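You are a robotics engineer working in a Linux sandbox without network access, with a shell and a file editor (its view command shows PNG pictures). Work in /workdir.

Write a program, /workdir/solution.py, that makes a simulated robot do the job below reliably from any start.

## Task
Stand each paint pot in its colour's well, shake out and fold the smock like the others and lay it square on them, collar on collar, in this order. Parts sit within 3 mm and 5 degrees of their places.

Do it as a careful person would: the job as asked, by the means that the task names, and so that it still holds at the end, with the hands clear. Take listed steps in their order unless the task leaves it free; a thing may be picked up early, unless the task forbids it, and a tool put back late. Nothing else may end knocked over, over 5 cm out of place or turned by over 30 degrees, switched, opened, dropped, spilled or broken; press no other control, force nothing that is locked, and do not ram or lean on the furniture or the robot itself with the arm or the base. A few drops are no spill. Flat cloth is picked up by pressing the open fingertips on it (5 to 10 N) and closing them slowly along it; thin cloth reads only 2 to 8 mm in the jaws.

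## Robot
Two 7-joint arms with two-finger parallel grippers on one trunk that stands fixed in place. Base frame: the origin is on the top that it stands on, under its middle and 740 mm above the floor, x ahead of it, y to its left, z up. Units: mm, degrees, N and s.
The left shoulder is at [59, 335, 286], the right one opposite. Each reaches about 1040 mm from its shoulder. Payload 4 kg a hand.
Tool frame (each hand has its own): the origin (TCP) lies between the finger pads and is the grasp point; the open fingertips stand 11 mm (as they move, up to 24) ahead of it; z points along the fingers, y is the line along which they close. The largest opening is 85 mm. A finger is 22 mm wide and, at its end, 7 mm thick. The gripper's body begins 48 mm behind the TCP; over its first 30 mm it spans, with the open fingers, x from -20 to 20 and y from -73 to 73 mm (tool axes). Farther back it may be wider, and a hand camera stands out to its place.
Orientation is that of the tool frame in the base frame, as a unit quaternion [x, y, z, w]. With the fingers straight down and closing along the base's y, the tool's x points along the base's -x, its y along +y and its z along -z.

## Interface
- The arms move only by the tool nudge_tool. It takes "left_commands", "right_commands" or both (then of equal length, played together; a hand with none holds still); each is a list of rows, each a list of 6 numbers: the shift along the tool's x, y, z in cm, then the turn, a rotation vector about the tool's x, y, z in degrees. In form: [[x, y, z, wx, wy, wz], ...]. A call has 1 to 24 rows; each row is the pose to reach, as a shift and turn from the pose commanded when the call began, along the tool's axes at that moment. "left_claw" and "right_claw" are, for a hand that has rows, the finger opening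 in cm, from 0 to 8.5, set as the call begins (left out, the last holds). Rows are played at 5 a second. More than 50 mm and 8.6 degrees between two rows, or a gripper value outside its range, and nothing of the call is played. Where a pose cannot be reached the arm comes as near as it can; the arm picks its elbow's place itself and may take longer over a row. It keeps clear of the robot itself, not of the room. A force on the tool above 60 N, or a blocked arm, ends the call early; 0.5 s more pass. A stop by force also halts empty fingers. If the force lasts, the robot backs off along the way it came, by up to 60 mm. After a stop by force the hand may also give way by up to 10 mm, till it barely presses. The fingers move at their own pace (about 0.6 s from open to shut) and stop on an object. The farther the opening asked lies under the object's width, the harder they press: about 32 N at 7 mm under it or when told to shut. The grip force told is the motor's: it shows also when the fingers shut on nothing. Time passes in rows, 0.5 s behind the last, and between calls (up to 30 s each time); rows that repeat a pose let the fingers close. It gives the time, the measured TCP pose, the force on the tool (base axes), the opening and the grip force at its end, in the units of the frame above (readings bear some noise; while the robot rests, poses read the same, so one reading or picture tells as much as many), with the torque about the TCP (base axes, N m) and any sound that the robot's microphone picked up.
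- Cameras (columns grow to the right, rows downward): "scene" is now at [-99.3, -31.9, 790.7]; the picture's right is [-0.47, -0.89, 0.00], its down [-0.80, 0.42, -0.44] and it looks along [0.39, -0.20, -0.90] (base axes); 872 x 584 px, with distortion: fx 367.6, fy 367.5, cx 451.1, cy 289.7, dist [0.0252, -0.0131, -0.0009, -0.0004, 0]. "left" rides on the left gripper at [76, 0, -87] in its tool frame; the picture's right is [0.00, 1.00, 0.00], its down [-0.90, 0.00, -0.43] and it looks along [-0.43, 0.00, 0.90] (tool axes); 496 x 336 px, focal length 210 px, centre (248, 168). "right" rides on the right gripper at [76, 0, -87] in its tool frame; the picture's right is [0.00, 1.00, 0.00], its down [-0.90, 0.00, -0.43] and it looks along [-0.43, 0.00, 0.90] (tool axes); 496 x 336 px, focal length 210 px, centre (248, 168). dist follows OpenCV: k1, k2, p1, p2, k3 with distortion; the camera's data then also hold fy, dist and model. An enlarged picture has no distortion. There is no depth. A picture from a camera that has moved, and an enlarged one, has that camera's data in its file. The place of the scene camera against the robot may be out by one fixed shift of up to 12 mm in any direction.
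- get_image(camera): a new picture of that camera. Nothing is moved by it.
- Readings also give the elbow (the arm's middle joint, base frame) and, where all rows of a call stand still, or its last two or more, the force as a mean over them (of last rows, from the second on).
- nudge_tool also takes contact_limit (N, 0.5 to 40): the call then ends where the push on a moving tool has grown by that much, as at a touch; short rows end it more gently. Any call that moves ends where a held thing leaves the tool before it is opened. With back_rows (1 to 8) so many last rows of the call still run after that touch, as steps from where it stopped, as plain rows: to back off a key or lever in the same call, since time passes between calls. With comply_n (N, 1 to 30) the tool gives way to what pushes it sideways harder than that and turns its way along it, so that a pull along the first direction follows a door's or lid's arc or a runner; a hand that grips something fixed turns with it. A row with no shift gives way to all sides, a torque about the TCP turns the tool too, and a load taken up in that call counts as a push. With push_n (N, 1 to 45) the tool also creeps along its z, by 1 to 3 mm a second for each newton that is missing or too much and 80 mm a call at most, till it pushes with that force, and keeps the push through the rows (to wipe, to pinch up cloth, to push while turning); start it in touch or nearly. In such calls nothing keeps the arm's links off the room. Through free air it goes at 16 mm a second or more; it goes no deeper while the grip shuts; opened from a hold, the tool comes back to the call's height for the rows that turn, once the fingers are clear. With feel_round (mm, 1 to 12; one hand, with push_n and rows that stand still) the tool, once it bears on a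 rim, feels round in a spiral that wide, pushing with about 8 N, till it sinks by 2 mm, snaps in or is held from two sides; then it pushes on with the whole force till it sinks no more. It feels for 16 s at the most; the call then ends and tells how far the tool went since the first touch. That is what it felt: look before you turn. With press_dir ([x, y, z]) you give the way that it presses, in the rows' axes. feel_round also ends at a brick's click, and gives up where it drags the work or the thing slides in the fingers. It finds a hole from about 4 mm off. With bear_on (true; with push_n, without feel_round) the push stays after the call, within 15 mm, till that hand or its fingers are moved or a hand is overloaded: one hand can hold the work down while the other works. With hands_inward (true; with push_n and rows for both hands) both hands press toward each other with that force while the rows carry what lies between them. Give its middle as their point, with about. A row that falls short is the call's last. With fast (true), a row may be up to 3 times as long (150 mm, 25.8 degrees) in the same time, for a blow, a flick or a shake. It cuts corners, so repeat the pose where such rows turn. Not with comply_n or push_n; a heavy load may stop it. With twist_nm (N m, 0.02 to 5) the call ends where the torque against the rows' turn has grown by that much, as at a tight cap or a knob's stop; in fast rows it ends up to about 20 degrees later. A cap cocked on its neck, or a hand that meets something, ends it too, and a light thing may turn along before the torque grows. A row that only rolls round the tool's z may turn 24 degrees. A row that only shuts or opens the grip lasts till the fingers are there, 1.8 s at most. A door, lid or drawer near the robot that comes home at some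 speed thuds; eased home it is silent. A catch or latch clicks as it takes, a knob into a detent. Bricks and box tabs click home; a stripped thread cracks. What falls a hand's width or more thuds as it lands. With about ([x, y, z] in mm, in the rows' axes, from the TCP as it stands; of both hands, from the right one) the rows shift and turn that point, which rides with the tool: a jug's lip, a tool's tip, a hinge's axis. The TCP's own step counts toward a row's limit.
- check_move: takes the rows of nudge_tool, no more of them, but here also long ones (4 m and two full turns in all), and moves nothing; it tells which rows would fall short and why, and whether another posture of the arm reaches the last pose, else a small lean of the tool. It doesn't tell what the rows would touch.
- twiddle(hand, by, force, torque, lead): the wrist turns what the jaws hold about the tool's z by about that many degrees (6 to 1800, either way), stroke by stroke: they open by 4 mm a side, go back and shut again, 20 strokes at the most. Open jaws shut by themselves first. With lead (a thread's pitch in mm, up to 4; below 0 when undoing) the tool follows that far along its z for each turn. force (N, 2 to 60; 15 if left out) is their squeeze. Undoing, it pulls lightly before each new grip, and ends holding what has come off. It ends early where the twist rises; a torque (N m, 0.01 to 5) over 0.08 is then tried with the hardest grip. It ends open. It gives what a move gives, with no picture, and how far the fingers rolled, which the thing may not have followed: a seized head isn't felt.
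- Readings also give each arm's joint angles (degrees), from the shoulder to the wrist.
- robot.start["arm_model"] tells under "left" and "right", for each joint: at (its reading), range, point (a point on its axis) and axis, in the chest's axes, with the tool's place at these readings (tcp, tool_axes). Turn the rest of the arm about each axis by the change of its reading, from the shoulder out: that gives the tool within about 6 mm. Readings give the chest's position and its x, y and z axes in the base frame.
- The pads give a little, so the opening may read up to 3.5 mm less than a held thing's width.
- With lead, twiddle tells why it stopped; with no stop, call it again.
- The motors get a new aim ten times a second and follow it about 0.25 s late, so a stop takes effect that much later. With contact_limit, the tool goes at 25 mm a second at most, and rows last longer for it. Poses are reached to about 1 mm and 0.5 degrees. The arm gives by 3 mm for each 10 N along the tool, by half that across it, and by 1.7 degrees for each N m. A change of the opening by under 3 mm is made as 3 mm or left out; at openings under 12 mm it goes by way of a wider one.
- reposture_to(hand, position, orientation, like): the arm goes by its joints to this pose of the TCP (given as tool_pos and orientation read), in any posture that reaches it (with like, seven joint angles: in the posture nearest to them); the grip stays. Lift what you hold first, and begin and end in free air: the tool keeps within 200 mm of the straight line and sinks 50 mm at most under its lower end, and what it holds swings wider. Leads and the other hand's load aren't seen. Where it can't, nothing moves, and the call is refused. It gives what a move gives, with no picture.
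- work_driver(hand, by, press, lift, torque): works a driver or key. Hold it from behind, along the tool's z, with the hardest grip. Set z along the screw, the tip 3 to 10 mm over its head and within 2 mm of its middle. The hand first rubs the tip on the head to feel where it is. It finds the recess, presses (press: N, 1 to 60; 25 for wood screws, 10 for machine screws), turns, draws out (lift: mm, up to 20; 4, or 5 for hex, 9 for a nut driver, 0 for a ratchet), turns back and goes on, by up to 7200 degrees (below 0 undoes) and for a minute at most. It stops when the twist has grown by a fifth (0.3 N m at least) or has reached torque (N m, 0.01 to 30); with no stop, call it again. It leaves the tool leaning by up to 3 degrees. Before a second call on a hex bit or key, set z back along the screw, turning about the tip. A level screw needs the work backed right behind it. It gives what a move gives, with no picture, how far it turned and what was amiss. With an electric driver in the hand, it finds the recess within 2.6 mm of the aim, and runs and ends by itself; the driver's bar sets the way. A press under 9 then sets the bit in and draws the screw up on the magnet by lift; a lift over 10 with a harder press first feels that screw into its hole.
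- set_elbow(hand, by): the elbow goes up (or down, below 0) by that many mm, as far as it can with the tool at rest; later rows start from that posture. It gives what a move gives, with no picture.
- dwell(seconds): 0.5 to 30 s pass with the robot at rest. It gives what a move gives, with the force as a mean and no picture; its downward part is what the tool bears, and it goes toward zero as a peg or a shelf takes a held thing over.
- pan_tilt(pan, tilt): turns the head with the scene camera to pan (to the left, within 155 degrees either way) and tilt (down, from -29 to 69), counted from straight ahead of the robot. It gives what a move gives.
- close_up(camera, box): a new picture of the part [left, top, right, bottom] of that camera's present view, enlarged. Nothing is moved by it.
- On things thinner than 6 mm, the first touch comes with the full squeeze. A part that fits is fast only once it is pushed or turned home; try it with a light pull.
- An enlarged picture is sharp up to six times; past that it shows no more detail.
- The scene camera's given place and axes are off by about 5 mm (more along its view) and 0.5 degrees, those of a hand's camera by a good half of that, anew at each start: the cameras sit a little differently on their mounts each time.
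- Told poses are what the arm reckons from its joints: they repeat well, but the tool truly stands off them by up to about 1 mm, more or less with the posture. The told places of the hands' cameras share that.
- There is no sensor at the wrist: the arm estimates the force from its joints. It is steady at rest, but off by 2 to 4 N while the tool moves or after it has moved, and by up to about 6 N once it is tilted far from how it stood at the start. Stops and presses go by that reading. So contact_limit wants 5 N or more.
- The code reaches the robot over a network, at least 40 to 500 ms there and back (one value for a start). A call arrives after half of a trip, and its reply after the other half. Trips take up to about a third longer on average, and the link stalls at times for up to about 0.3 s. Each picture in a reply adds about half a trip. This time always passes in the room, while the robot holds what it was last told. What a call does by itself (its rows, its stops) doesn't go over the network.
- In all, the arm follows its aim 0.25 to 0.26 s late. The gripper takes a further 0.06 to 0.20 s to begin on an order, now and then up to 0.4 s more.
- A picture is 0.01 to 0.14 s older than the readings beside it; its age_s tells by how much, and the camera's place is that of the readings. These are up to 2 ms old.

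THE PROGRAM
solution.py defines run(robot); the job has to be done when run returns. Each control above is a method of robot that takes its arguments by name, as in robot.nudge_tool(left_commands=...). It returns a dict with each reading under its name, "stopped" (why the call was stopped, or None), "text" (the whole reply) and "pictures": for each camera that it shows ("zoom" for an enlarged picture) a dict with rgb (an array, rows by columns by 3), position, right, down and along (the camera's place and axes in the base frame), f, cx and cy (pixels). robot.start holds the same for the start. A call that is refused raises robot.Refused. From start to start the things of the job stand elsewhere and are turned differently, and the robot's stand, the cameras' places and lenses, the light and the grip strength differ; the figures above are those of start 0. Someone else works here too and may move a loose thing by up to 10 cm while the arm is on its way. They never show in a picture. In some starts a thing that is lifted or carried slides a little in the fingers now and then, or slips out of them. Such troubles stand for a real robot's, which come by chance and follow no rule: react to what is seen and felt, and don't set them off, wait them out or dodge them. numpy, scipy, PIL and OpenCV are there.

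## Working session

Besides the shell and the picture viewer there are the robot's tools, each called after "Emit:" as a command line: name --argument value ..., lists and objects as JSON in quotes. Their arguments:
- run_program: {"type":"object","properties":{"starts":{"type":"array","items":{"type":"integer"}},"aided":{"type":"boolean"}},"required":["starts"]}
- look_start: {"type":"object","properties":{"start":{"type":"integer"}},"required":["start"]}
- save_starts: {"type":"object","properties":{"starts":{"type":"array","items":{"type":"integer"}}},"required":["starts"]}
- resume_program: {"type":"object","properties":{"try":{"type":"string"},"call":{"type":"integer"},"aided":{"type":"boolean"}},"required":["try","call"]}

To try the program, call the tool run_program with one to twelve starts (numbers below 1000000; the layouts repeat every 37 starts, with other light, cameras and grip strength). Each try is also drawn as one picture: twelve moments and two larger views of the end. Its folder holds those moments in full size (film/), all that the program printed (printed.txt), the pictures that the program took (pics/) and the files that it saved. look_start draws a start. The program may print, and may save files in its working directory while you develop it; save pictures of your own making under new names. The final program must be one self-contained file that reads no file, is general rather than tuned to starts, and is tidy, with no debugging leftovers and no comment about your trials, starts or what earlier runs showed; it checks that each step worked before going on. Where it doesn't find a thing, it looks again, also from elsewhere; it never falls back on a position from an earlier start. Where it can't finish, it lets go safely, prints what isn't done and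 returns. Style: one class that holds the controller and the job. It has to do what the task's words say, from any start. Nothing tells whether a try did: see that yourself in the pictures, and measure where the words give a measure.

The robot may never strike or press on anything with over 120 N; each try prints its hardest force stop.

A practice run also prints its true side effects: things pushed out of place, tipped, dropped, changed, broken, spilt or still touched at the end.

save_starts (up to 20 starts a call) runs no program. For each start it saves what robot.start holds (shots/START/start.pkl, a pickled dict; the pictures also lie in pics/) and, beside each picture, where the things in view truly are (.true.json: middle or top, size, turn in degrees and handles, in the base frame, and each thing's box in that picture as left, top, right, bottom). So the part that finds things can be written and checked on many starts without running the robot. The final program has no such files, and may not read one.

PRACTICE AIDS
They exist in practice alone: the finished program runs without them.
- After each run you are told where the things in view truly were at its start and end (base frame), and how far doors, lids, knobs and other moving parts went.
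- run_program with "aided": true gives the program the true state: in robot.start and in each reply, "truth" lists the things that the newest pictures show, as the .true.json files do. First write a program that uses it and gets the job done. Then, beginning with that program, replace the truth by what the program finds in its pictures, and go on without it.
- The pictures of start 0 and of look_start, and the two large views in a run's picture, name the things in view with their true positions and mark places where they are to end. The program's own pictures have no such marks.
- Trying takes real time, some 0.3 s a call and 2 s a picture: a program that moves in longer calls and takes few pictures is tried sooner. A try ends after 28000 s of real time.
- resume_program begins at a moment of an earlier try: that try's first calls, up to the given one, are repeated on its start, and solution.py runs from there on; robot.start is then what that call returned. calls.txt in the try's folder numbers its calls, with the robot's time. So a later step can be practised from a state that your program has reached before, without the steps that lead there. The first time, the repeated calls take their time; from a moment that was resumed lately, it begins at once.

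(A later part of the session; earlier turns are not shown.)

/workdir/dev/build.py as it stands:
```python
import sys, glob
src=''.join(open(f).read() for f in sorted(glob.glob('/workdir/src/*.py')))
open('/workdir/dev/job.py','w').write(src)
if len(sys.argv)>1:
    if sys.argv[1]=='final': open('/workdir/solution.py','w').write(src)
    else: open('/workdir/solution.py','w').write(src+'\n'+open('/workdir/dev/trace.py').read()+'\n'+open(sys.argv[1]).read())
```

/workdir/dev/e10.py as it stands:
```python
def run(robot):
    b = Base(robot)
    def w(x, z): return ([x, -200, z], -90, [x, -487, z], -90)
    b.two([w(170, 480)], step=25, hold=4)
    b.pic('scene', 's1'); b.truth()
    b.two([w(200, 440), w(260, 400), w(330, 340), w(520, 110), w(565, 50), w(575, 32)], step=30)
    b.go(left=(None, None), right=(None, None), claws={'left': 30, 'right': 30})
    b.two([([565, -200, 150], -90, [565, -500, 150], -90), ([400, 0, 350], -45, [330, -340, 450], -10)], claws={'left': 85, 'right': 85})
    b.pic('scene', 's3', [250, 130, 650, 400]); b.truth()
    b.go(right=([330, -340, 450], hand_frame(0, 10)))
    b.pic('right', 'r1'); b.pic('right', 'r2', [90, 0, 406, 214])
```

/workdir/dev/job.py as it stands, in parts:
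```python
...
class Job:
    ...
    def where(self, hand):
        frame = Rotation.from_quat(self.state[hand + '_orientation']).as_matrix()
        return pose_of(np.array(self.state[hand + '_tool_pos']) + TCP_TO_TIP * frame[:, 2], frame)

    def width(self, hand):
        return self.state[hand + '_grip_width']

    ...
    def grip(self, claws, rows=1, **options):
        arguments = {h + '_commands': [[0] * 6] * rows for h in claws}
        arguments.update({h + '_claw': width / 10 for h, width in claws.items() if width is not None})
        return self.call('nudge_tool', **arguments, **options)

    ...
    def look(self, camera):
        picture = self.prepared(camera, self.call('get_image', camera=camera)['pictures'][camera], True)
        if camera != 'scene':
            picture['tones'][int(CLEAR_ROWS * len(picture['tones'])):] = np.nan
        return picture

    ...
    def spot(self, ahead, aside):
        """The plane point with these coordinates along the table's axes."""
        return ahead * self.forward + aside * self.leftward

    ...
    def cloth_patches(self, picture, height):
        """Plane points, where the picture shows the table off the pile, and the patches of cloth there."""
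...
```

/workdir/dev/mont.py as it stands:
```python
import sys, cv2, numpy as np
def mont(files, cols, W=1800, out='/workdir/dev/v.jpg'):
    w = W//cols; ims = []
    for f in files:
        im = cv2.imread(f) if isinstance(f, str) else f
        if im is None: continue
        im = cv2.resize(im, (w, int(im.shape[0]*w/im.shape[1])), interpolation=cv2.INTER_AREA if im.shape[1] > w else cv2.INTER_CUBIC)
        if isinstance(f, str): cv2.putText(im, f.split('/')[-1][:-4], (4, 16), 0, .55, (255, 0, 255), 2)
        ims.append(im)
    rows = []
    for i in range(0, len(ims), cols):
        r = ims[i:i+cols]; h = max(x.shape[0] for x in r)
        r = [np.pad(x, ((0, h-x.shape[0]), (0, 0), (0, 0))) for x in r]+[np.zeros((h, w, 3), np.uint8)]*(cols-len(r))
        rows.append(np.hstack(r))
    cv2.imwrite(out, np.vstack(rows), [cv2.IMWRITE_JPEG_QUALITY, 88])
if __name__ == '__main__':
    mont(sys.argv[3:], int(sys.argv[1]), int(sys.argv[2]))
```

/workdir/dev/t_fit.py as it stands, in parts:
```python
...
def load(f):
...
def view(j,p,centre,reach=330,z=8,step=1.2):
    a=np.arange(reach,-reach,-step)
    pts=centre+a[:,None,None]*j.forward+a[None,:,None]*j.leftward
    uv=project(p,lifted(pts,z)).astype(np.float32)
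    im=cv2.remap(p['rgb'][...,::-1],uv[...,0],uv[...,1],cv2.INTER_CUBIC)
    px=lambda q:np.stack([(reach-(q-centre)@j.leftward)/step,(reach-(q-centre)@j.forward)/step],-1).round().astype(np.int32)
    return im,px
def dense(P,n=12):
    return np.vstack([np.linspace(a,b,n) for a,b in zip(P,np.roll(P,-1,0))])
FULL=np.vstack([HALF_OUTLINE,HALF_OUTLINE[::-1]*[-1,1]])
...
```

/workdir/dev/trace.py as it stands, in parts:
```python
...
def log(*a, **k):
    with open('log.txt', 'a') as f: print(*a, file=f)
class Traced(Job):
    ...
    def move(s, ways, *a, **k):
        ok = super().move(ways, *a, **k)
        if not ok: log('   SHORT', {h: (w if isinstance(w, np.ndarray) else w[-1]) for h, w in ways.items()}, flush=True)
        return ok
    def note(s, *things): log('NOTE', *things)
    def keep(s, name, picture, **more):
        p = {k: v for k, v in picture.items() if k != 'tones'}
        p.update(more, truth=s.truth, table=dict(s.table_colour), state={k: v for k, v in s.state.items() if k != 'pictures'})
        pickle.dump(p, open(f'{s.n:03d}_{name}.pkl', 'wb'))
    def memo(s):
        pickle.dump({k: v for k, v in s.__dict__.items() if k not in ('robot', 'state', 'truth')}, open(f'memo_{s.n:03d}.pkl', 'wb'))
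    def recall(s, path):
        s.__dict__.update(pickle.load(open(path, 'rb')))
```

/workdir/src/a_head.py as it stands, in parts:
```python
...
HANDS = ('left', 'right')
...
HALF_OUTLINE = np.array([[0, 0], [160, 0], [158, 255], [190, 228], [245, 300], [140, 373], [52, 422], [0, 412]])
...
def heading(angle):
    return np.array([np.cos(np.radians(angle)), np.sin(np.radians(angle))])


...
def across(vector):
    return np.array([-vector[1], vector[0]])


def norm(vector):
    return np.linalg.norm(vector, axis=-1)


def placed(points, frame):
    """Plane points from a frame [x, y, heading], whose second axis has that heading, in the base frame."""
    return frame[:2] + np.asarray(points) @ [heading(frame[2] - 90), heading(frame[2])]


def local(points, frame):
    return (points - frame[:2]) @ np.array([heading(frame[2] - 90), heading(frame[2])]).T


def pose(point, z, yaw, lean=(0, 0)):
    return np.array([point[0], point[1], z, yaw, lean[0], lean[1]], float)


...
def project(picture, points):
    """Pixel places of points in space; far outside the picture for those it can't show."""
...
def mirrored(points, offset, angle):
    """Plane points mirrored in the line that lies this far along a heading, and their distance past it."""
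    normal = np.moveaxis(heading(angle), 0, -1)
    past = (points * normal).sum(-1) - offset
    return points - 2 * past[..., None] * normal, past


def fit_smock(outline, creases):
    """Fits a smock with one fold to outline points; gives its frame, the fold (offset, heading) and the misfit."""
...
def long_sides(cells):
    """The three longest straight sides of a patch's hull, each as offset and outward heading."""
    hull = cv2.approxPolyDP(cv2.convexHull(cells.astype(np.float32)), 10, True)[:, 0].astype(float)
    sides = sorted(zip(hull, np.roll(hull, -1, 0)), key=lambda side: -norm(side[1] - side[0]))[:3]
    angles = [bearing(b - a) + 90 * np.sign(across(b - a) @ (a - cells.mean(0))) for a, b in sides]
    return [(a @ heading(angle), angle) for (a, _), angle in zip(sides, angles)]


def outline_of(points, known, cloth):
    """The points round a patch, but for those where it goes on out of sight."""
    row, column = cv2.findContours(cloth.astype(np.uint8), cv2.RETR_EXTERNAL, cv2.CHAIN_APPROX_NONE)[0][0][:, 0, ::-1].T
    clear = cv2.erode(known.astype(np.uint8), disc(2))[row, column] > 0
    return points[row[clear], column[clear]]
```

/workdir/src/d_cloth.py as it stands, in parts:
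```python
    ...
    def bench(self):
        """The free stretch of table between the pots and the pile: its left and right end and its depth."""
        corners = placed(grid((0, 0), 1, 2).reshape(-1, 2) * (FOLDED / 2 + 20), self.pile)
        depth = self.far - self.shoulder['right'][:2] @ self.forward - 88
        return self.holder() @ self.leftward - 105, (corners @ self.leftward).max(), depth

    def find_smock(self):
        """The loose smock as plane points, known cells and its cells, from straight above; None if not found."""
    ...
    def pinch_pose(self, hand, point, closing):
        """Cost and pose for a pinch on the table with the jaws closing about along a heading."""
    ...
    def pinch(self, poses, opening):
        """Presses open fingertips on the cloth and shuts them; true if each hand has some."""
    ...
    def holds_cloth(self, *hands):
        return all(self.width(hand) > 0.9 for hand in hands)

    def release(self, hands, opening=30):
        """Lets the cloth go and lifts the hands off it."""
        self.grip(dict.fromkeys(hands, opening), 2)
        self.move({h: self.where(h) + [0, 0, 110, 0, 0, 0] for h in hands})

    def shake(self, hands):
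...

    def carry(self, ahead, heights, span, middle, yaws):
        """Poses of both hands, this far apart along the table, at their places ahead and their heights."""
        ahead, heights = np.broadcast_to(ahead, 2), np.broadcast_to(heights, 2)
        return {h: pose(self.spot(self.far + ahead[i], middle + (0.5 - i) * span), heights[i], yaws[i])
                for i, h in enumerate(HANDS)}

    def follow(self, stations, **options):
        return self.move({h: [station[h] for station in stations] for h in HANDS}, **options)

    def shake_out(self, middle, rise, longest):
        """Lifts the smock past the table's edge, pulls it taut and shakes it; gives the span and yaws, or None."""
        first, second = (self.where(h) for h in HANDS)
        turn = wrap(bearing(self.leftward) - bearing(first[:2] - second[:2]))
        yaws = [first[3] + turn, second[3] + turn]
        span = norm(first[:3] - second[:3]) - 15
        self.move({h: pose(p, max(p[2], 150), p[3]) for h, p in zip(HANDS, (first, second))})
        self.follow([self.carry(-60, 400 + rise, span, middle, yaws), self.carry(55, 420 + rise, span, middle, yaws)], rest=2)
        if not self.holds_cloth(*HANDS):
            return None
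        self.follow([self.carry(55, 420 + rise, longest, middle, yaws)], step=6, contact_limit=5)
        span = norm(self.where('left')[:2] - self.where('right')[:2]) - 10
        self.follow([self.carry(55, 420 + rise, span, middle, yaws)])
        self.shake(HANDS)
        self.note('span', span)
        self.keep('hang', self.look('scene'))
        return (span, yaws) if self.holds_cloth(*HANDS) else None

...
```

View /workdir/dev/v.jpg

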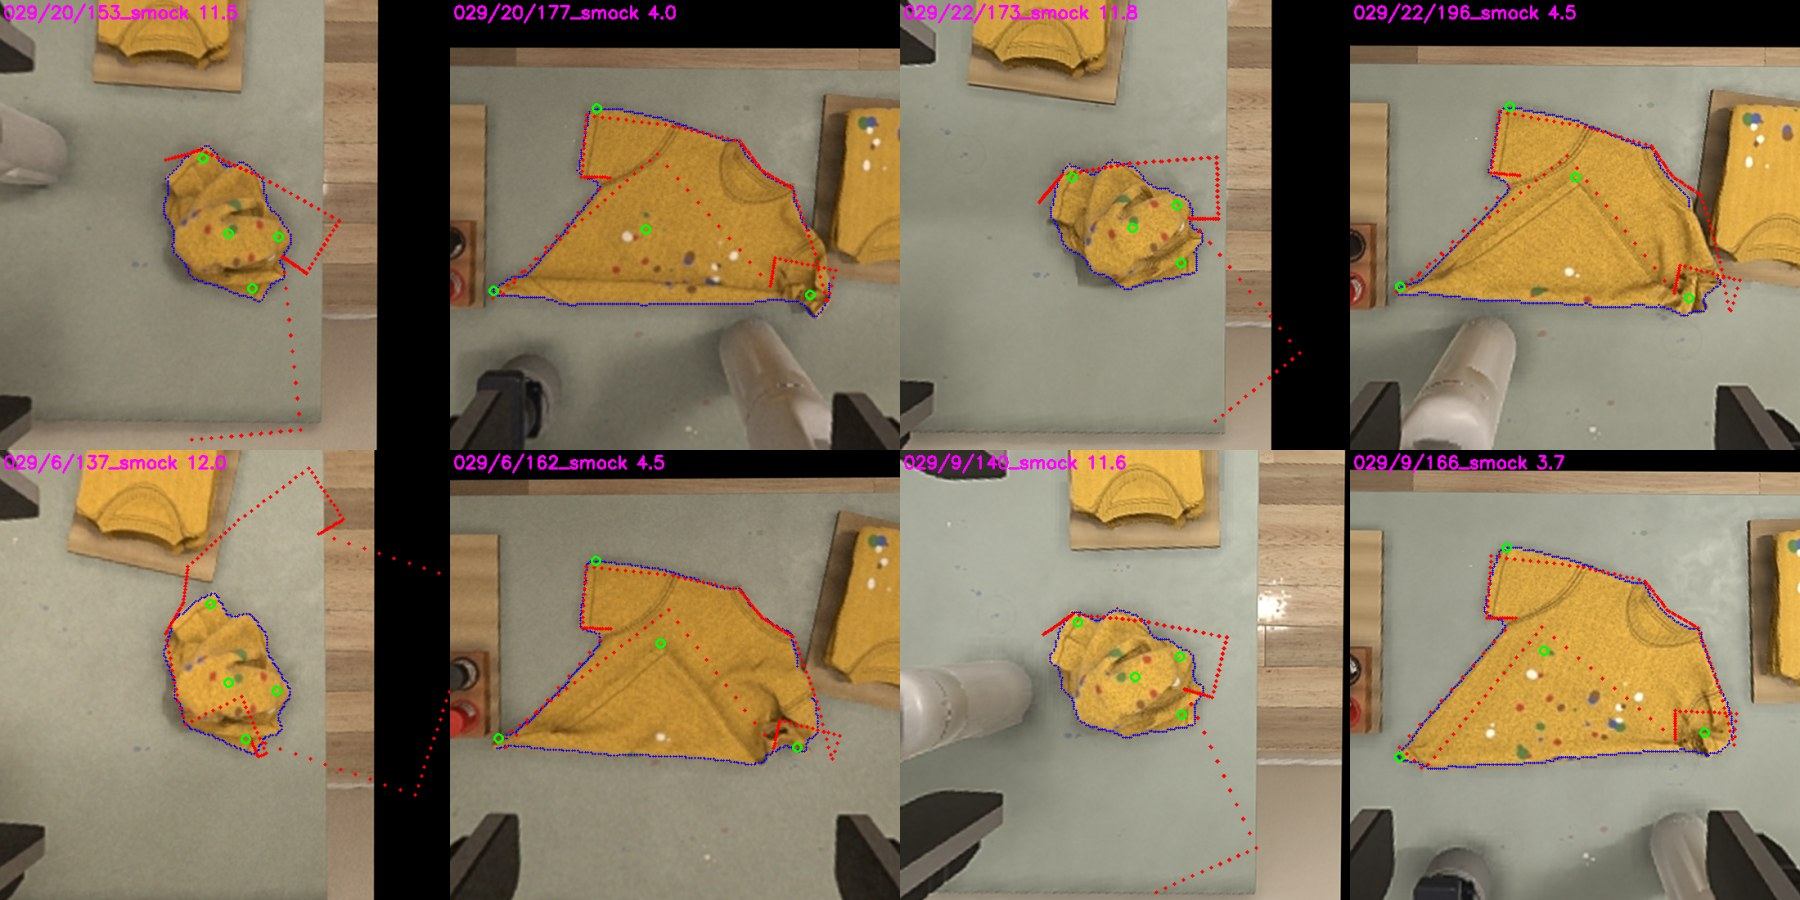

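```bash
cd /workdir; python - <<'E'
s=open('src/d_cloth.py').read()
s+='''
    def side_grips(self, frame, side, cells, sleeve=190):
        """Point and closing heading of the pinches at one side's hem corner and on top of its sleeve."""
        flat = local(cells, frame) * [side, 1]
        corner = flat[((flat @ [1, -1]) - 3 * np.maximum(norm(flat - HALF_OUTLINE[1]) - 50, 0)).argmax()]
        corner = flat[norm(flat - corner) < 28].mean(0)
        seam = np.array([sleeve, np.interp(sleeve, *HALF_OUTLINE[[5, 4]].T)])
        normal = heading(55)
        strip = flat[(abs((flat - seam) @ across(normal)) < 5) & (norm(flat - seam) < 40)]
        seam = seam + (((strip - seam) @ normal).max(initial=-40) - 8) * normal
        points = placed(np.array([corner, seam]) * [side, 1], frame)
        return [(points[0], frame[2] - 90 * side), (points[1], frame[2] - 55 * side)]

    def pinch_both(self, grips, opening=30):
        """Pinches at two points, the one on the left with the left hand; true if both hold."""
        grips = sorted(grips, key=lambda grip: -grip[0] @ self.leftward)
        options = {h: self.pinch_pose(h, *grip) for h, grip in zip(HANDS, grips)}
        self.note('pinch', options)
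        return all(cost < np.inf for cost, _ in options.values()) and self.pinch({h: o[1] for h, o in options.items()}, opening)

    def lay_side(self, collar_left, sleeve):
        """Shakes out the smock that is held by one side, draws it in over the table's edge and folds that side in."""
        left, _, depth = self.bench()
        sleeves = np.array([collar_left, not collar_left])
        middle = left - (265 if collar_left else 187)
        rise = sleeves * (sleeve - 150)
        held = self.shake_out(middle, rise, 360)
        if held:
            span, yaws = held
            centre = max(-240, 135 - depth)
            self.follow([self.carry(40, 230 + rise, span, middle, yaws), self.carry(-170, 200 + rise, span, middle, yaws),
                         self.carry(centre - 110, 90 + 1.5 * rise, span, middle, yaws),
                         self.carry(centre - 135, 55 + 1.7 * rise, span, middle, yaws)], step=35)
            self.keep('drag', self.look('scene'))
            landing = centre - 56 + rise
            self.follow([self.carry(centre - 103, 50 + rise, span, middle, yaws, -10),
                         self.carry(landing - 15, 32 + rise / 3, span, middle, yaws, -28),
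                         self.carry(landing, 18, span, middle, yaws, -35)], step=18)
            self.keep('land', self.look('scene'))
            self.smock = self.spot(self.far + centre + 50, left - 225)
        self.release(HANDS)

    def fold_over(self, landings):
        """Carries what the hands have pinched in an arc to their landing points, and lets it go there."""
        ways = {}
        for hand, landing in landings.items():
            here = self.where(hand)
            way = landing - here[:2]
            ways[hand] = [pose(here[:2] + share * way, 18 + rise * norm(way) / 2, here[3], -lean * way / norm(way))
                          for share, rise, lean in ((0.2, 0.4, 0), (0.5, 0.7, 10), (0.8, 0.4, 28), (1, 0, 35))]
        self.move(ways, step=20)
        self.keep('over', self.look('scene'))
        held = self.holds_cloth(*landings)
        self.release(landings)
        return held
'''
s=s.replace('''    def carry(self, ahead, heights, span, middle, yaws):
        """Poses of both hands, this far apart along the table, at their places ahead and their heights."""
        ahead, heights = np.broadcast_to(ahead, 2), np.broadcast_to(heights, 2)
        return {h: pose(self.spot(self.far + ahead[i], middle + (0.5 - i) * span), heights[i], yaws[i])
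                for i, h in enumerate(HANDS)}''','''    def carry(self, ahead, heights, span, middle, yaws, lean=0):
        """Poses of both hands, this far apart along the table, at their places past its edge and their heights."""
        ahead, heights = np.broadcast_to(ahead, 2), np.broadcast_to(heights, 2)
        return {h: pose(self.spot(self.far + ahead[i], middle + (0.5 - i) * span), heights[i], yaws[i], lean * self.forward)
                for i, h in enumerate(HANDS)}''')
s=s.replace('''        self.grip(dict.fromkeys(hands, opening), 2)
        self.move({h: self.where(h) + [0, 0, 110, 0, 0, 0] for h in hands})''','''        self.grip(dict.fromkeys(hands, opening), 2)
        here = {h: self.where(h) for h in hands}
        self.move({h: [p + np.r_[-0.6 * p[4:], 10, 0, 0, 0], p + np.r_[-p[4:], 110, 0, 0, 0]] for h, p in here.items()})''')
s=s.replace('''        span = norm(first[:3] - second[:3]) - 15
        self.move({h: pose(p, max(p[2], 150), p[3]) for h, p in zip(HANDS, (first, second))})''','''        span = norm(first[:3] - second[:3]) - 15
        self.move({h: pose(p, max(p[2], 150), p[3]) for h, p in zip(HANDS, (first, second))})''')
open('src/d_cloth.py','w').write(s)
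E
cat > dev/c2.py <<'E'
import glob
def resume(robot, run):
    j = Traced(robot)
    best = None
    for f in glob.glob(f'/workdir/runs/{run}_start*/memo_*.pkl'):
        pass
    return j
def find_memo(robot, runs):
    """the memo whose state matches the resumed state"""
    best = (1e9, None)
    for run in runs:
        for f in glob.glob(f'/workdir/runs/{run}_start*/*.pkl'):
            if 'memo' in f: continue
            s = pickle.load(open(f, 'rb')).get('state')
            if not s: continue
            d = norm(np.subtract(s['right_tool_pos'], robot.start['right_tool_pos'])) + norm(np.subtract(s['left_tool_pos'], robot.start['left_tool_pos'])) + abs(s['t'] - robot.start['t'])
            best = min(best, (d, f))
    d, f = best
    n = int(f.rsplit('/', 1)[1][:3])
    memos = sorted(glob.glob(f.rsplit('/', 1)[0] + '/memo_*.pkl'), key=lambda m: abs(int(m[-7:-4]) - n))
    log('MEMO', d, memos[0])
    return memos[0]
E
cat > dev/res.py <<'E'
import glob
def resumed(robot):
    j = Traced(robot)
    best = (1e9, None)
    for f in glob.glob('/workdir/runs/*/memo_*.pkl'):
        if int(f.split('/')[3][:3]) < 29: continue
        near = [g for g in glob.glob(f.rsplit('/', 1)[0] + '/[0-9]*.pkl') if abs(int(g.rsplit('/', 1)[1][:3]) - int(f[-7:-4])) <= 1]
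        m = pickle.load(open(f, 'rb'))
        s = m.get('at') or (pickle.load(open(near[-1], 'rb'))['state'] if near else None)
        if s is None: continue
        d = sum(norm(np.subtract(s[h + '_tool_pos'], robot.start[h + '_tool_pos'])) for h in HANDS) + abs(s['t'] - robot.start['t'])
        best = min(best, (d, f))
    j.recall(best[1]); log('MEMO', best)
    return j
E
python - <<'E'
s=open('/workdir/dev/trace.py').read()
s=s.replace("""        pickle.dump({k: v for k, v in s.__dict__.items() if k not in ('robot', 'state', 'truth')}, open(f'memo_{s.n:03d}.pkl', 'wb'))""","""        s.grip({'right': None})
        s.at = {k: s.state[k] for k in ('t', 'left_tool_pos', 'right_tool_pos')}
        pickle.dump({k: v for k, v in s.__dict__.items() if k not in ('robot', 'state', 'truth')}, open(f'memo_{s.n:03d}.pkl', 'wb'))""")
open('/workdir/dev/trace.py','w').write(s)
s=open('/workdir/dev/build.py').read()
s=s.replace("open('/workdir/dev/trace.py').read()+'\\n'","open('/workdir/dev/trace.py').read()+open('/workdir/dev/res.py').read()+'\\n'")
open('/workdir/dev/build.py','w').write(s)
E
cat > dev/c2.py <<'E'
def see(j):
    points, known, cloth = j.find_smock()
    cells = points[cloth]
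    frame, crease, misfit = fit_smock(outline_of(points, known, cloth), long_sides(cells))
    print('fit', frame, np.array(crease), round(misfit, 1), [t for t in j.truth or [] if 'smock' in t['name']])
    return cells, frame, crease
def run(robot):
    j = resumed(robot)
    cells, frame, crease = see(j)
    side = min((1, -1), key=lambda s: mirrored(placed([[160 * s, 0], [190 * s, 338]], frame), *crease)[1].max())
    grips = j.side_grips(frame, side, cells)
    ok = j.pinch_both(grips)
    print('pinched', ok, j.width('left'), j.width('right')); j.memo()
    if not ok: return j.release(HANDS)
    j.lay_side(heading(frame[2]) @ j.leftward > 0, 185)
    see(j); j.memo()
E
python dev/build.py dev/c2.py; tail -3 runs/029_start20/calls.txt
```

```text
176 276.4 s nudge_tool
177 276.5 s get_image
178 277.4 s nudge_tool
```

Emit:
resume_program --try "029_start20" --call 178 --aided true

```text
start 20: the program ran to its end; ended at 321 s after 23 calls; force stops 0; side effects: none; picture: runs/030_start20/film.png
truly, at the start (base frame, mm): paint pot middle [339.0, 244.0, 32.0], turned -33.0 degrees; paint pot middle [461.0, 121.0, 18.0], turned -94.0 degrees; paint pot middle [315.0, 97.0, 32.0], turned 100.0 degrees; paint pot middle [407.0, 241.0, 32.0], turned -88.0 degrees; paint pot middle [315.0, 165.0, 32.0], turned 150.0 degrees; yellow painting smock middle [-49.0, -615.0, 32.0], its own corners (two of the hem, then the upper outer ends) [[-58.0, -694.0, 1.0], [-54.0, -621.0, 1.0], [57.0, -584.0, 1.0], [-134.0, -656.0, 1.0]], the middle of its top edge [-12.0, -537.0, 5.0], 20% lying open; pots board middle [270.0, 165.0, 5.0], turned 90.0 degrees; beech pot holder middle [188.0, 165.0, 18.0], turned 90.0 degrees; folded smock middle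 [299.0, -530.0, 40.0], turned 88.0 degrees; folded smock middle [289.0, -530.0, 19.0], turned 85.0 degrees; smock board middle [294.0, -534.0, 5.0], turned 87.0 degrees
truly, at the end (base frame, mm): paint pot middle [160.0, 106.0, 40.0], turned -18.0 degrees; paint pot middle [159.0, 165.0, 40.0], turned -146.0 degrees; paint pot middle [161.0, 223.0, 40.0], turned 175.0 degrees; paint pot middle [220.0, 105.0, 40.0], turned -103.0 degrees; paint pot middle [221.0, 222.0, 40.0], turned 165.0 degrees; yellow painting smock middle [293.0, -156.0, 5.0], its own corners (two of the hem, then the upper outer ends) [[231.0, 62.0, 14.0], [375.0, 72.0, 11.0], [503.0, -236.0, -23.0], [265.0, -286.0, 13.0]], the middle of its top edge [292.0, -346.0, 2.0], 71% lying open
fit [ 22.4 -64.5 318. ] [-134.7 -180.8] 4.0 [{'name': 'yellow painting smock', 'centre': [216.0, -215.0, 7.0], 'corners': [[416.0, -88.0, 7.0], [143.0, 46.0, 16.0], [130.0, -434.0, 15.0], [308.0, -394.0, 4.0]], 'top_z': 45.0, 'own_corners': [[151.0, 51.0, 12.0], [241.0, -172.0, 1.0], [145.0, -413.0, 35.0], [418.0, -100.0, 6.0]], 'lies_open': 0.63, 'neck': [329.0, -344.0, 2.0]}]
pinched True 3.5 2.4
fit [226.5  46.3 280.5] [-170.7 -176.4] 5.7 [{'name': 'yellow painting smock', 'centre': [293.0, -156.0, 5.0], 'corners': [[488.0, -269.0, -2.0], [375.0, 72.0, 11.0], [154.0, 41.0, 11.0], [193.0, -337.0, 12.0]], 'top_z': 30.0, 'own_corners': [[231.0, 62.0, 14.0], [375.0, 72.0, 11.0], [503.0, -236.0, -23.0], [265.0, -286.0, 13.0]], 'lies_open': 0.71, 'neck': [292.0, -346.0, 2.0]}]
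```

```bash
cd /workdir/dev; cat > show.py <<'E'
"""montage of a run's kept pictures: ortho views for hand pictures, crops for scene pictures"""
from t_fit import *
ims=[]
for pat in sys.argv[3:]:
  for f in sorted(glob.glob('/workdir/runs/'+pat+'.pkl')):
    if 'memo' in f: continue
    j,p=load(f)
    name=f.split('runs/')[1][:-4].replace('_start','/')
    sm=[t for t in p['truth'] or [] if 'own_corners' in t]
    if p['rgb'].shape[1]==872:
        hands=np.mean([p['state'][h+'_tool_pos'] for h in HANDS],0) if 'one' not in f else np.array(p['state']['right_tool_pos'])
        c=project(p,hands-[0,0,40]).astype(int); x=np.clip(c[0]-140,0,872-280); y=np.clip(c[1]-140,0,584-280)
        im=cv2.resize(p['rgb'][y:y+280,x:x+280,::-1],(550,550),interpolation=cv2.INTER_CUBIC)
    elif p.get('raw'):
        im=np.pad(p['rgb'][...,::-1],((80,80),(0,0),(0,0))).copy()
    else:
        z=p.get('z',8)
        c=p.get('centre')
        if c is None:
            points,known,patches=j.cloth_patches(p,8) if 'pile' not in f else (None,None,None)
            c=points[patches[0]].mean(0) if patches else j.pile[:2]
        reach=p.get('reach',280)
        im,px=view(j,p,np.array(c),reach,z,reach/275)
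        for t in sm:
            for a in px(np.array(t['own_corners'])[:,:2]): cv2.circle(im,tuple(a),4,(0,255,0),1)
        for a in px(np.array(p.get('marks',np.zeros((0,2))))): cv2.circle(im,tuple(a),3,(0,0,255),-1)
        for k in range(0,2*reach,100): cv2.line(im,(int(k*275/reach),544),(int(k*275/reach),550),(255,0,0),2)
    if sm: name+=f" z{sm[0]['top_z']:.0f}"
    cv2.putText(im,name,(4,22),0,.7,(255,0,255),2); ims.append(im)
mont(ims,int(sys.argv[1]),int(sys.argv[2]))
E
python show.py 5 2000 '030_start20/*'; grep -v '^\[' ../runs/030_start20/log.txt | cut -c1-170 | head -40
```

```text
MEMO (np.float64(1.922212513921024), '/workdir/runs/029_start20/memo_178.pkl')
      R n=1 [ 288.6 -170.6  442.6    0.1    5.2   -0.2] w=84.8 F=[-0.8, 0.1, 0.3] q=[-16, -9, -42, 83, -4, 99, -27]
NOTE pinch {'left': (np.float64(-0.1820518311342073), array([152.8,  35.2,   7. , 318. ,   0. ,  -0. ])), 'right': (np.float64(0.03531413425447433), array([ 405.3, -150.2
      L n=16 [153.2  35.5   6.1 -42.2   0.3   0. ] w=29.7 F=[-0.8, -1.1, 1.9] q=[79, 32, 9, 132, -16, 16, -14]
      R n=16 [ 404.8 -150.1    7.1  -77.2   -0.1    0.1] w=30.0 F=[-1.5, -0.6, -0.8] q=[10, 40, -24, 116, 31, 30, -134]
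      L n=3 [153.1  35.5   4.5 -42.1   0.2  -0.2] w=30.0 F=[0.0, -0.5, 3.0] q=[79, 32, 9, 133, -17, 16, -13]
      R n=3 [ 405.8 -150.2    1.5  -77.1   -0.2   -0. ] w=30.8 F=[-1.7, -1.6, 7.0] q=[11, 40, -23, 117, 32, 29, -135]
      L n=3 [153.1  35.4   4.1 -42.1   0.1  -0.3] w=30.0 F=[0.7, -1.6, 6.0] q=[78, 32, 8, 133, -17, 15, -13]
      R n=3 [ 405.9 -150.3    1.4  -77.1   -0.1   -0.2] w=30.8 F=[-1.7, -1.5, 7.4] q=[11, 40, -24, 116, 32, 30, -134]
      L n=2 [153.   34.1   4.3 -41.9  -0.1  -0.3] w=3.5 F=[-1.9, -0.8, 8.2] q=[78, 32, 8, 132, -17, 16, -13]
      R n=2 [ 404.6 -150.3    2.1  -77.    -0.2   -0.1] w=2.4 F=[-3.3, -1.4, 7.2] q=[11, 40, -24, 116, 32, 30, -134]
      R n=1 [ 404.6 -150.3    2.1  -77.    -0.2   -0.1] w=2.4 F=[-3.3, -1.3, 7.2] q=[11, 40, -24, 116, 32, 30, -134]
      L n=4 [152.9  35.1 147.1 -42.1   0.5   0.4] w=3.5 F=[0.1, -0.8, 0.8] q=[89, 12, 19, 123, -4, 47, -26]
      R n=4 [ 404.1 -150.4  148.2  -77.1    0.1    0.3] w=2.4 F=[0.6, -0.6, -0.8] q=[0, 24, -36, 108, 18, 53, -122]
      L n=14 [531.   21.5 417.1 -95.4   4.8  -3.2] w=3.2 F=[0.1, -1.5, -0.2] q=[40, 34, 21, 35, -13, 106, 68]
      R n=14 [ 528.6 -276.4  454.6 -130.9    2.3    0.2] w=1.9 F=[-0.7, 0.7, -0.5] q=[-5, 25, -25, 45, 11, 110, -144]
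      L n=6 [529.4  51.3 420.5 -95.8   3.   -2.3] w=3.2 F=[1.6, -1.7, -0.6] q=[38, 34, 21, 36, -13, 108, 71]
      R n=6 [ 529.8 -308.   455.6 -130.8    1.9   -0.1] w=1.9 F=[-0.4, 2.4, -0.3] q=[-8, 25, -24, 44, 11, 111, -140]
      L n=1 [529.7  47.6 420.1 -95.8   3.7  -1.7] w=3.2 F=[1.3, -0.8, -0.5] q=[39, 34, 24, 36, -14, 108, 71]
      R n=1 [ 528.8 -303.8  454.8 -130.8    1.9   -0. ] w=1.9 F=[-0.1, -0.1, -0.1] q=[-8, 25, -24, 44, 11, 110, -141]
      L n=11 [529.6  47.5 419.7 -95.8   3.7  -1.7] w=3.2 F=[0.1, -3.2, -0.5] q=[39, 34, 23, 36, -14, 108, 71]
      R n=11 [ 528.6 -303.9  455.2 -130.8    2.     0.3] w=1.9 F=[-1.6, 1.4, 0.8] q=[-9, 25, -26, 44, 12, 110, -141]
NOTE span 349.368034540687
      L n=20 [147.6  44.5  55.6 -95.5  -0.   -0.2] w=3.2 F=[0.0, -2.4, -0.3] q=[82, 23, 12, 132, -11, 26, 34]
      R n=20 [ 147.  -303.3  115.1 -130.4  -24.9   -7.8] w=1.9 F=[-0.6, 0.5, 1.1] q=[-11, 16, -34, 139, 8, 53, -160]
      L n=10 [227.2  45.6  18.2 -95.8 -35.1  -0. ] w=3.2 F=[-0.5, -1.8, 3.1] q=[37, 48, -1, 104, -24, 59, 75]
      R n=10 [ 261.7 -303.4   17.9 -131.   -34.9    0. ] w=1.9 F=[-2.8, 0.0, 0.2] q=[-13, 47, -24, 116, 14, 55, -152]
      L n=2 [227.2  45.6  18.4 -95.7 -35.    0. ] w=30.5 F=[-0.8, -1.1, 1.3] q=[37, 48, -1, 105, -24, 59, 75]
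      R n=2 [ 261.8 -303.4   18.  -130.8  -34.8    0.1] w=30.0 F=[-2.6, -0.5, 0.0] q=[-13, 47, -24, 117, 14, 55, -152]
      L n=4 [262.2  46.3 128.4 -95.9 -35.   -0.2] w=30.5 F=[-0.7, -0.8, 1.1] q=[36, 38, 1, 96, -20, 77, 71]
      R n=4 [ 297.4 -302.9  127.8 -130.8  -34.7    0.1] w=30.0 F=[0.7, 0.4, -0.8] q=[-16, 36, -29, 107, 9, 76, -149]
      L n=14 [479.  359.6 331.1   4.1  -0.    0.2] w=85.3 F=[-0.4, -1.1, 0.3] q=[22, 16, 36, 81, -9, 86, 10]
      R n=20 [ 308.4 -167.4  443.3   -0.3    4.8   -0.4] w=85.3 F=[-0.7, 0.1, -1.1] q=[-29, -6, -56, 80, -3, 99, -27]
      R n=1 [ 308.5 -167.5  442.9   -0.3    4.7   -0.2] w=85.3 F=[-0.7, 0.1, -1.0] q=[-29, -6, -56, 80, -3, 99, -27]
```

View /workdir/dev/v.jpg

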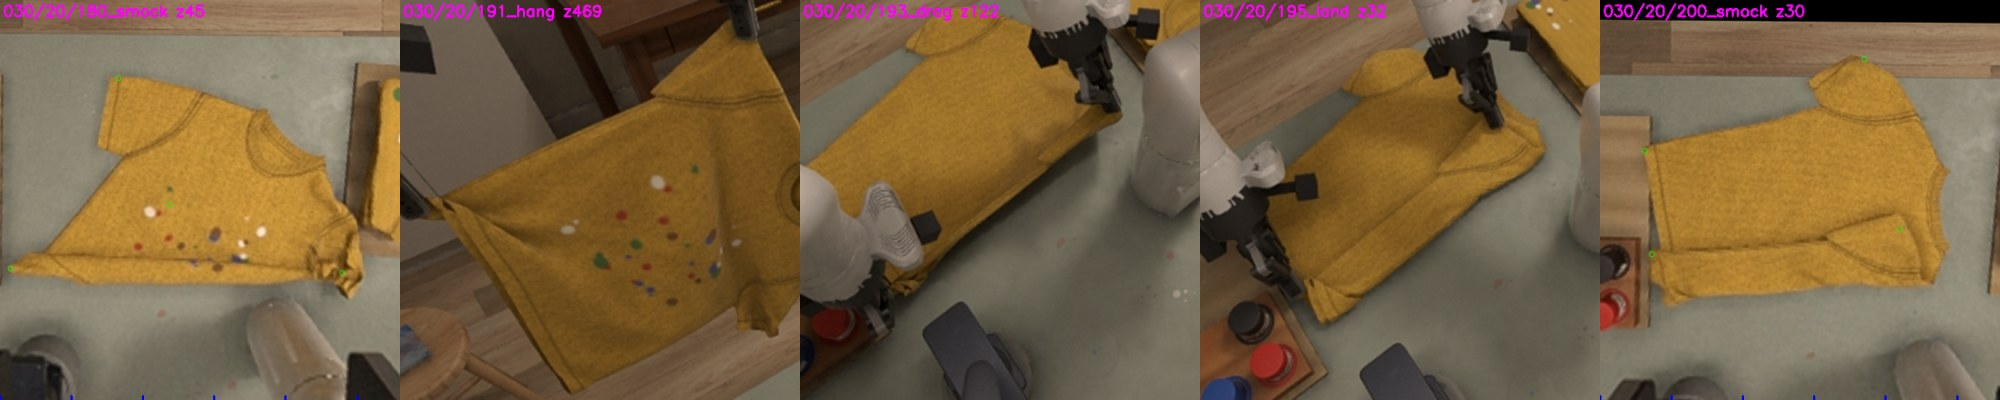

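```bash
cd /workdir/dev; python - <<'E'
from t_fit import *
j,p=load('/workdir/runs/030_start20/200_smock.pkl')
im,px=view(j,p,np.array([320,-150]),260,8,0.55)
points,known,patches=j.cloth_patches(p,8); cloth=patches[0]
o=outline_of(points,known,cloth)
frame,crease,misfit=fit_smock(o,long_sides(points[cloth]))
q=placed(dense(FULL),frame); m,past=mirrored(q,*crease); q=np.where(past[:,None]>0,m,q)
for a in px(o): cv2.circle(im,tuple(a),1,(255,0,0),-1)
for a in px(q): cv2.circle(im,tuple(a),2,(0,0,255),-1)
cv2.imwrite('v.jpg',im)
E
grep '^\[' ../runs/030_start20/log.txt | cut -c1-60 | tail -3
```

```text
[199] nudge_tool  real=2.6/635 t=319.2  right_claw=8.5
[200] get_image right real=0.7/636
[201] nudge_tool  real=0.8/637 t=320.6  
```

View /workdir/dev/v.jpg

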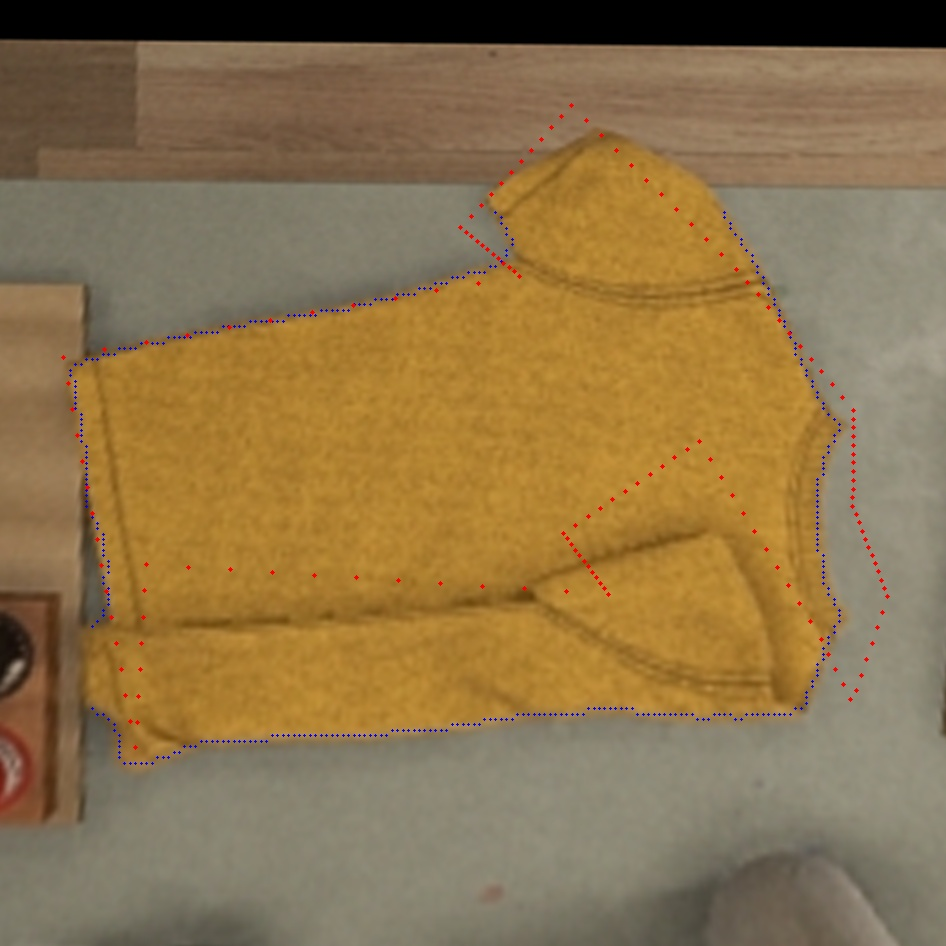

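```bash
cd /workdir/dev; grep -l -i scoop e*.py; cat e13.py | head -70; echo ------; cat e14.py | head -60
```

```text
EDGE = 580
def draw_in(b, yl, yr, up, xend, name=None):
    "left hand holds the hem corner, right one a point `up` farther out"
    both(b, [([EDGE+45, yl, 400], [EDGE+45, yr, 400+up])], hold=4)
    if name: b.pic('scene', name, [300, 60, 620, 275])
    both(b, [([EDGE+40, yl, 230], [EDGE+40, yr, 230+up]), ([EDGE-170, yl, 200], [EDGE-170-up*.6, yr, 200+up*.8]),
             ([xend+20, yl, 70], [xend+20-up, yr, 70+up*.4]), ([xend, yl, 10], [xend-up, yr, 10])], step=35)
def far_side(t):
    c = np.array(t['own_corners'])[:, :2]
    H = c[:2][np.argmax(c[:2, 0])]; C = c[2:][np.argmax(c[2:, 0])]
    return H+[-16, -16], C+[-20, 8]
def lift(b, l, r):
    pinch_both(b, l, r)
    assert min(b.last['left_grip_width'], b.last['right_grip_width']) > 1
    both(b, [([l[0]-10, l[1], 150], [r[0]-60, r[1], 210]), ([l[0], l[1], 400], [l[0], r[1], 460])], step=48)
def run(robot):
    b = Base(robot)
    draw_in(b, -130, -485, 10, 205)
    b.go(left=(None, None), right=(None, None), claws={'left': 30, 'right': 30})
    t = away(b, 'r1')
    l, r = far_side(t); lift(b, l, r)
    draw_in(b, -130, -130+r[1]-l[1], r[0]-l[0], 205, 's2')
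    b.go(left=(None, None), right=(None, None), claws={'left': 30, 'right': 30})
    t = away(b, 'r2')
------
import sys; sys.path.insert(0, '/workdir/dev')
from geo import project
def zoom(b, X, name, half=45):
    p, R = b.pose('left')
    cam = dict(position=p+R@[76, 0, -87], right=R@[0, 1, 0], down=R@[-.9, 0, -.43], along=R@[-.43, 0, .9], f=210, cx=248, cy=168)
    u, v = project(cam, X)
    b.pic('left', name, [int(u-half), int(v-half*.68), int(u+half), int(v+half*.68)])
def trial(b, p, op, name, force=7):
    b.go(right=[reach('right', [*p, z], RS) for z in (70, 5)], left=[([p[0]+40, p[1]+190, 75], hand_frame(-100, 75))]*2, claws={'right': op, 'left': 85}, step=48)
    b.call('nudge_tool', right_commands=[[0]*6]*3, push_n=force)
    b.call('nudge_tool', right_commands=[[0]*6]*2, push_n=force, right_claw=0)
    zoom(b, [*p, 15], name+'a', 30)
    b.go(right=reach('right', [*p, 45], RS), step=25)
    zoom(b, [*p, 40], name+'b', 36)
    b.go(right=reach('right', [*p, 6], RS), step=25)
    b.go(right=(None, None), claws={'right': op})
    b.go(right=reach('right', [*p, 70], RS))
    zoom(b, [*p, 15], name+'c', 36)
def run(robot):
    b = Base(robot)
    b.go(left=([420, -20, 200], hand_frame(-100, 75)), right=reach('right', [450, -300, 150], RS), step=48, turn=8.4)
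    trial(b, [484, -290], 25, 'p1')
    trial(b, [500, -200], 30, 'p2')
    trial(b, [478, -120], 40, 'p3')
```

```bash
cd /workdir/dev; grep -l "lean" e*.py; for f in e9.py e10.py e11.py e12.py; do echo "--- $f"; grep -n "35" $f | head -12 | cut -c1-220; done
```

```text
e11.py
e12.py
--- e9.py
15:    b.two([([540, -200, 150], -90, [540, -500, 150], -90), ([400, 0, 350], -45, [420, -340, 380], -10)], claws={'left': 85, 'right': 85})
--- e10.py
8:    b.two([([565, -200, 150], -90, [565, -500, 150], -90), ([400, 0, 350], -45, [330, -340, 450], -10)], claws={'left': 85, 'right': 85})
--- e11.py
6:def fold(b, a, c, yaw, height, end=35, op=25, zend=14, name=None):
15:    if name: b.pic('scene', name, [300, 150, 600, 350])
28:    fold(b, [310, -520], [310, -350], 0, 65)
--- e12.py
3:    R = lean(hand_frame(-90), [-1, 0], 35)
5:    b.go(right=[([x+30, -345, 110], R), ([x+12, -345, 37], R), ([x-16, -345, 35.5], R)], left=[([400, -60, 200], hand_frame(-90, 70))]*3, claws={'right': 50, 'left': 85})
19:    b.go(right=[w(-105, 255), w(-60, 235), w(20, 170, lean(R1, -u, 15)), w(80, 100, lean(R1, -u, 30)), w(98, 66, lean(R1, -u, 35))], step=25)
22:    b.go(right=[w(130, 75, lean(R1, -u, 35)), w(130, 140, lean(R1, -u, 20)), ([330, -700, 300], hand_frame(0, 15))])
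```

```bash
cd /workdir/dev; cat e12.py | cut -c1-230; sed -n 6,34p e11.py | cut -c1-230
```

```text
def run(robot):
    b = Base(robot)
    R = lean(hand_frame(-90), [-1, 0], 35)
    x = 400
    b.go(right=[([x+30, -345, 110], R), ([x+12, -345, 37], R), ([x-16, -345, 35.5], R)], left=[([400, -60, 200], hand_frame(-90, 70))]*3, claws={'right': 50, 'left': 85})
    b.pic('left', 'a2', [168, 60, 328, 200])
    b.go(right=(None, None), claws={'right': 0}, hold=2)
    b.pic('left', 'a3', [168, 60, 328, 200])
    R0 = hand_frame(-90)
    b.go(right=[([x-40, -345, 110], R), ([x-90, -345, 200], R0), ([x-100, -345, 330], R0)], step=30, hold=3)
    b.pic('scene', 'a4', [300, 100, 660, 340])
    b.pic('left', 'l1')
    # turn and lay
    c = np.array([384, -702.]); a = np.radians(5); u = np.array([np.cos(a), np.sin(a)])
    R1 = hand_frame(95)
    def w(s, z, R=R1): return reach('right', [*(c+u*s), z], R)
    b.go(right=[([330, -450, 340], hand_frame(-30)), ([320, -580, 340], hand_frame(30)), w(-110, 300)], step=30, turn=8, hold=6)
    b.pic('left', 'l2', [168, 20, 328, 160])
    b.go(right=[w(-105, 255), w(-60, 235), w(20, 170, lean(R1, -u, 15)), w(80, 100, lean(R1, -u, 30)), w(98, 66, lean(R1, -u, 35))], step=25)
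    b.pic('left', 'l3', [168, 20, 328, 160])
    b.go(right=(None, None), claws={'right': 30})
    b.go(right=[w(130, 75, lean(R1, -u, 35)), w(130, 140, lean(R1, -u, 20)), ([330, -700, 300], hand_frame(0, 15))])
    b.go(right=(None, None), claws={'right': 85})
    b.pic('left', 'l4', [168, 20, 328, 160])
    b.pic('right', 'r1'); b.truth()
def fold(b, a, c, yaw, height, end=35, op=25, zend=14, name=None):
    a, c = np.array(a, float), np.array(c, float); R = hand_frame(yaw)
    b.go(right=[tip([*a, 70], R), tip([*a, 8], R)], claws={'right': op})
    b.pinch2(['right'])
    way = []
    for t in np.linspace(0, 1, 9)[1:]:
        s = (1-np.cos(np.pi*t))/2
        way.append(tip([*(a+(c-a)*s), 3+height*np.sin(np.pi*t)+(zend-3)*t], lean(R, a-c, end*t)))
    b.go(right=way, step=25)
    if name: b.pic('scene', name, [300, 150, 600, 350])
    p, Rr = way[-1]; d = np.r_[(c-a)/np.linalg.norm(c-a), 0]
    b.go(right=(None, None), claws={'right': 22})
    b.go(right=[(p+d*20+[0, 0, 20], Rr), tip([*c, 110], R)])
def look(b, name):
    b.go(right=([330, -345, 330], hand_frame(0, 15)), claws={'right': 85})
    b.pic('right', name); b.truth()
def run(robot):
    b = Base(robot)
    fold(b, [310, -172], [310, -338], 0, 65, name='a1')
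    look(b, 'r1')
    fold(b, [525, -198], [525, -312], 0, 45, name='a2')
    look(b, 'r2')
    fold(b, [310, -520], [310, -350], 0, 65)
    fold(b, [525, -492], [525, -378], 0, 45)
    look(b, 'r3')
```

```bash
cd /workdir/dev; python - <<'E'
import pickle,glob,json,numpy as np
s=pickle.load(open('/workdir/shots/1/start.pkl','rb'))
print(s['arm_model']['right']['range'], s['arm_model']['left']['range'])
rows=[]
for d in sorted(glob.glob('/workdir/shots/*'),key=lambda d:int(d.split('/')[-1])):
    things={}
    for f in glob.glob(d+'/**/*.true.json',recursive=True):
        t=json.load(open(f))
        t=t if isinstance(t,list) else t.get('things',t)
        for x in t: things.setdefault(x['name'],x)
    g=lambda n:things.get(n,{})
    print(d.split('/')[-1],'PB',g('pots board').get('centre',[0,0])[:2],g('pots board').get('yaw'),'pile',g('folded smock').get('centre',[0,0])[:2],g('folded smock').get('yaw'),'heap',g('yellow painting smock').get('centre',[0,0])[:2])
E
```

```text
[[-175.0, 175.0], [-126.0, 126.0], [-175.0, 175.0], [2.0, 145.0], [-175.0, 175.0], [-117.0, 117.0], [-175.0, 175.0]] [[-175.0, 175.0], [-126.0, 126.0], [-175.0, 175.0], [2.0, 145.0], [-175.0, 175.0], [-117.0, 117.0], [-175.0, 175.0]]
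0 PB [270.0, 165.0] 90.0 pile [0, 0] None heap [-31.0, -627.0]
1 PB [370.0, 15.0] 90.0 pile [384.0, -702.0] 95.0 heap [110.0, -748.0]
2 PB [370.0, 15.0] 90.0 pile [408.0, -708.0] 94.0 heap [67.0, -746.0]
3 PB [370.0, 15.0] 90.0 pile [404.0, -736.0] 97.0 heap [67.0, -747.0]
4 PB [320.0, -35.0] 90.0 pile [329.0, -824.0] 91.0 heap [32.0, -803.0]
5 PB [370.0, 15.0] 90.0 pile [406.0, -733.0] 105.0 heap [106.0, -756.0]
6 PB [251.0, 130.0] 135.0 pile [751.0, -326.0] 123.0 heap [607.0, -610.0]
7 PB [370.0, 165.0] 90.0 pile [398.0, -591.0] 106.0 heap [95.0, -615.0]
8 PB [270.0, -85.0] 90.0 pile [309.0, -815.0] 104.0 heap [-12.0, -840.0]
9 PB [370.0, 215.0] 90.0 pile [0, 0] None heap [84.0, -521.0]
10 PB [270.0, 115.0] 90.0 pile [0, 0] None heap [-19.0, -632.0]
11 PB [270.0, 15.0] 90.0 pile [297.0, -730.0] 90.0 heap [-2.0, -748.0]
12 PB [370.0, 115.0] 90.0 pile [394.0, -645.0] 95.0 heap [94.0, -647.0]
13 PB [270.0, 65.0] 90.0 pile [306.0, -709.0] 95.0 heap [-29.0, -670.0]
14 PB [370.0, 15.0] 90.0 pile [387.0, -671.0] 87.0 heap [104.0, -760.0]
15 PB [320.0, -35.0] 90.0 pile [372.0, -779.0] 93.0 heap [41.0, -785.0]
16 PB [370.0, 115.0] 90.0 pile [393.0, -628.0] 80.0 heap [98.0, -614.0]
17 PB [370.0, 15.0] 90.0 pile [379.0, -759.0] 89.0 heap [60.0, -767.0]
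18 PB [370.0, -85.0] 90.0 pile [394.0, -787.0] 93.0 heap [103.0, -833.0]
19 PB [370.0, 15.0] 90.0 pile [401.0, -730.0] 107.0 heap [64.0, -763.0]
20 PB [270.0, 165.0] 90.0 pile [299.0, -530.0] 88.0 heap [-49.0, -615.0]
21 PB [370.0, 15.0] 90.0 pile [394.0, -740.0] 86.0 heap [63.0, -765.0]
22 PB [270.0, -85.0] 90.0 pile [300.0, -748.0] 84.0 heap [-34.0, -864.0]
23 PB [370.0, 165.0] 90.0 pile [0, 0] None heap [85.0, -582.0]
24 PB [251.0, 130.0] 135.0 pile [816.0, -389.0] 132.0 heap [586.0, -639.0]
25 PB [370.0, 15.0] 90.0 pile [382.0, -746.0] 94.0 heap [82.0, -769.0]
26 PB [370.0, 15.0] 90.0 pile [406.0, -770.0] 88.0 heap [66.0, -774.0]
27 PB [370.0, 15.0] 90.0 pile [391.0, -665.0] 94.0 heap [77.0, -732.0]
28 PB [251.0, 131.0] 135.0 pile [0, 0] None heap [584.0, -630.0]
29 PB [370.0, 115.0] 90.0 pile [405.0, -655.0] 94.0 heap [92.0, -678.0]
30 PB [270.0, 115.0] 90.0 pile [308.0, -632.0] 83.0 heap [7.0, -653.0]
31 PB [370.0, -85.0] 90.0 pile [401.0, -807.0] 91.0 heap [88.0, -866.0]
32 PB [320.0, 165.0] 90.0 pile [0, 0] None heap [-8.0, -636.0]
33 PB [270.0, -85.0] 90.0 pile [0, 0] None heap [-14.0, -861.0]
34 PB [370.0, -85.0] 90.0 pile [400.0, -798.0] 76.0 heap [91.0, -886.0]
35 PB [270.0, 65.0] 90.0 pile [282.0, -634.0] 90.0 heap [-57.0, -710.0]
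36 PB [320.0, -35.0] 90.0 pile [355.0, -761.0] 85.0 heap [48.0, -814.0]
```

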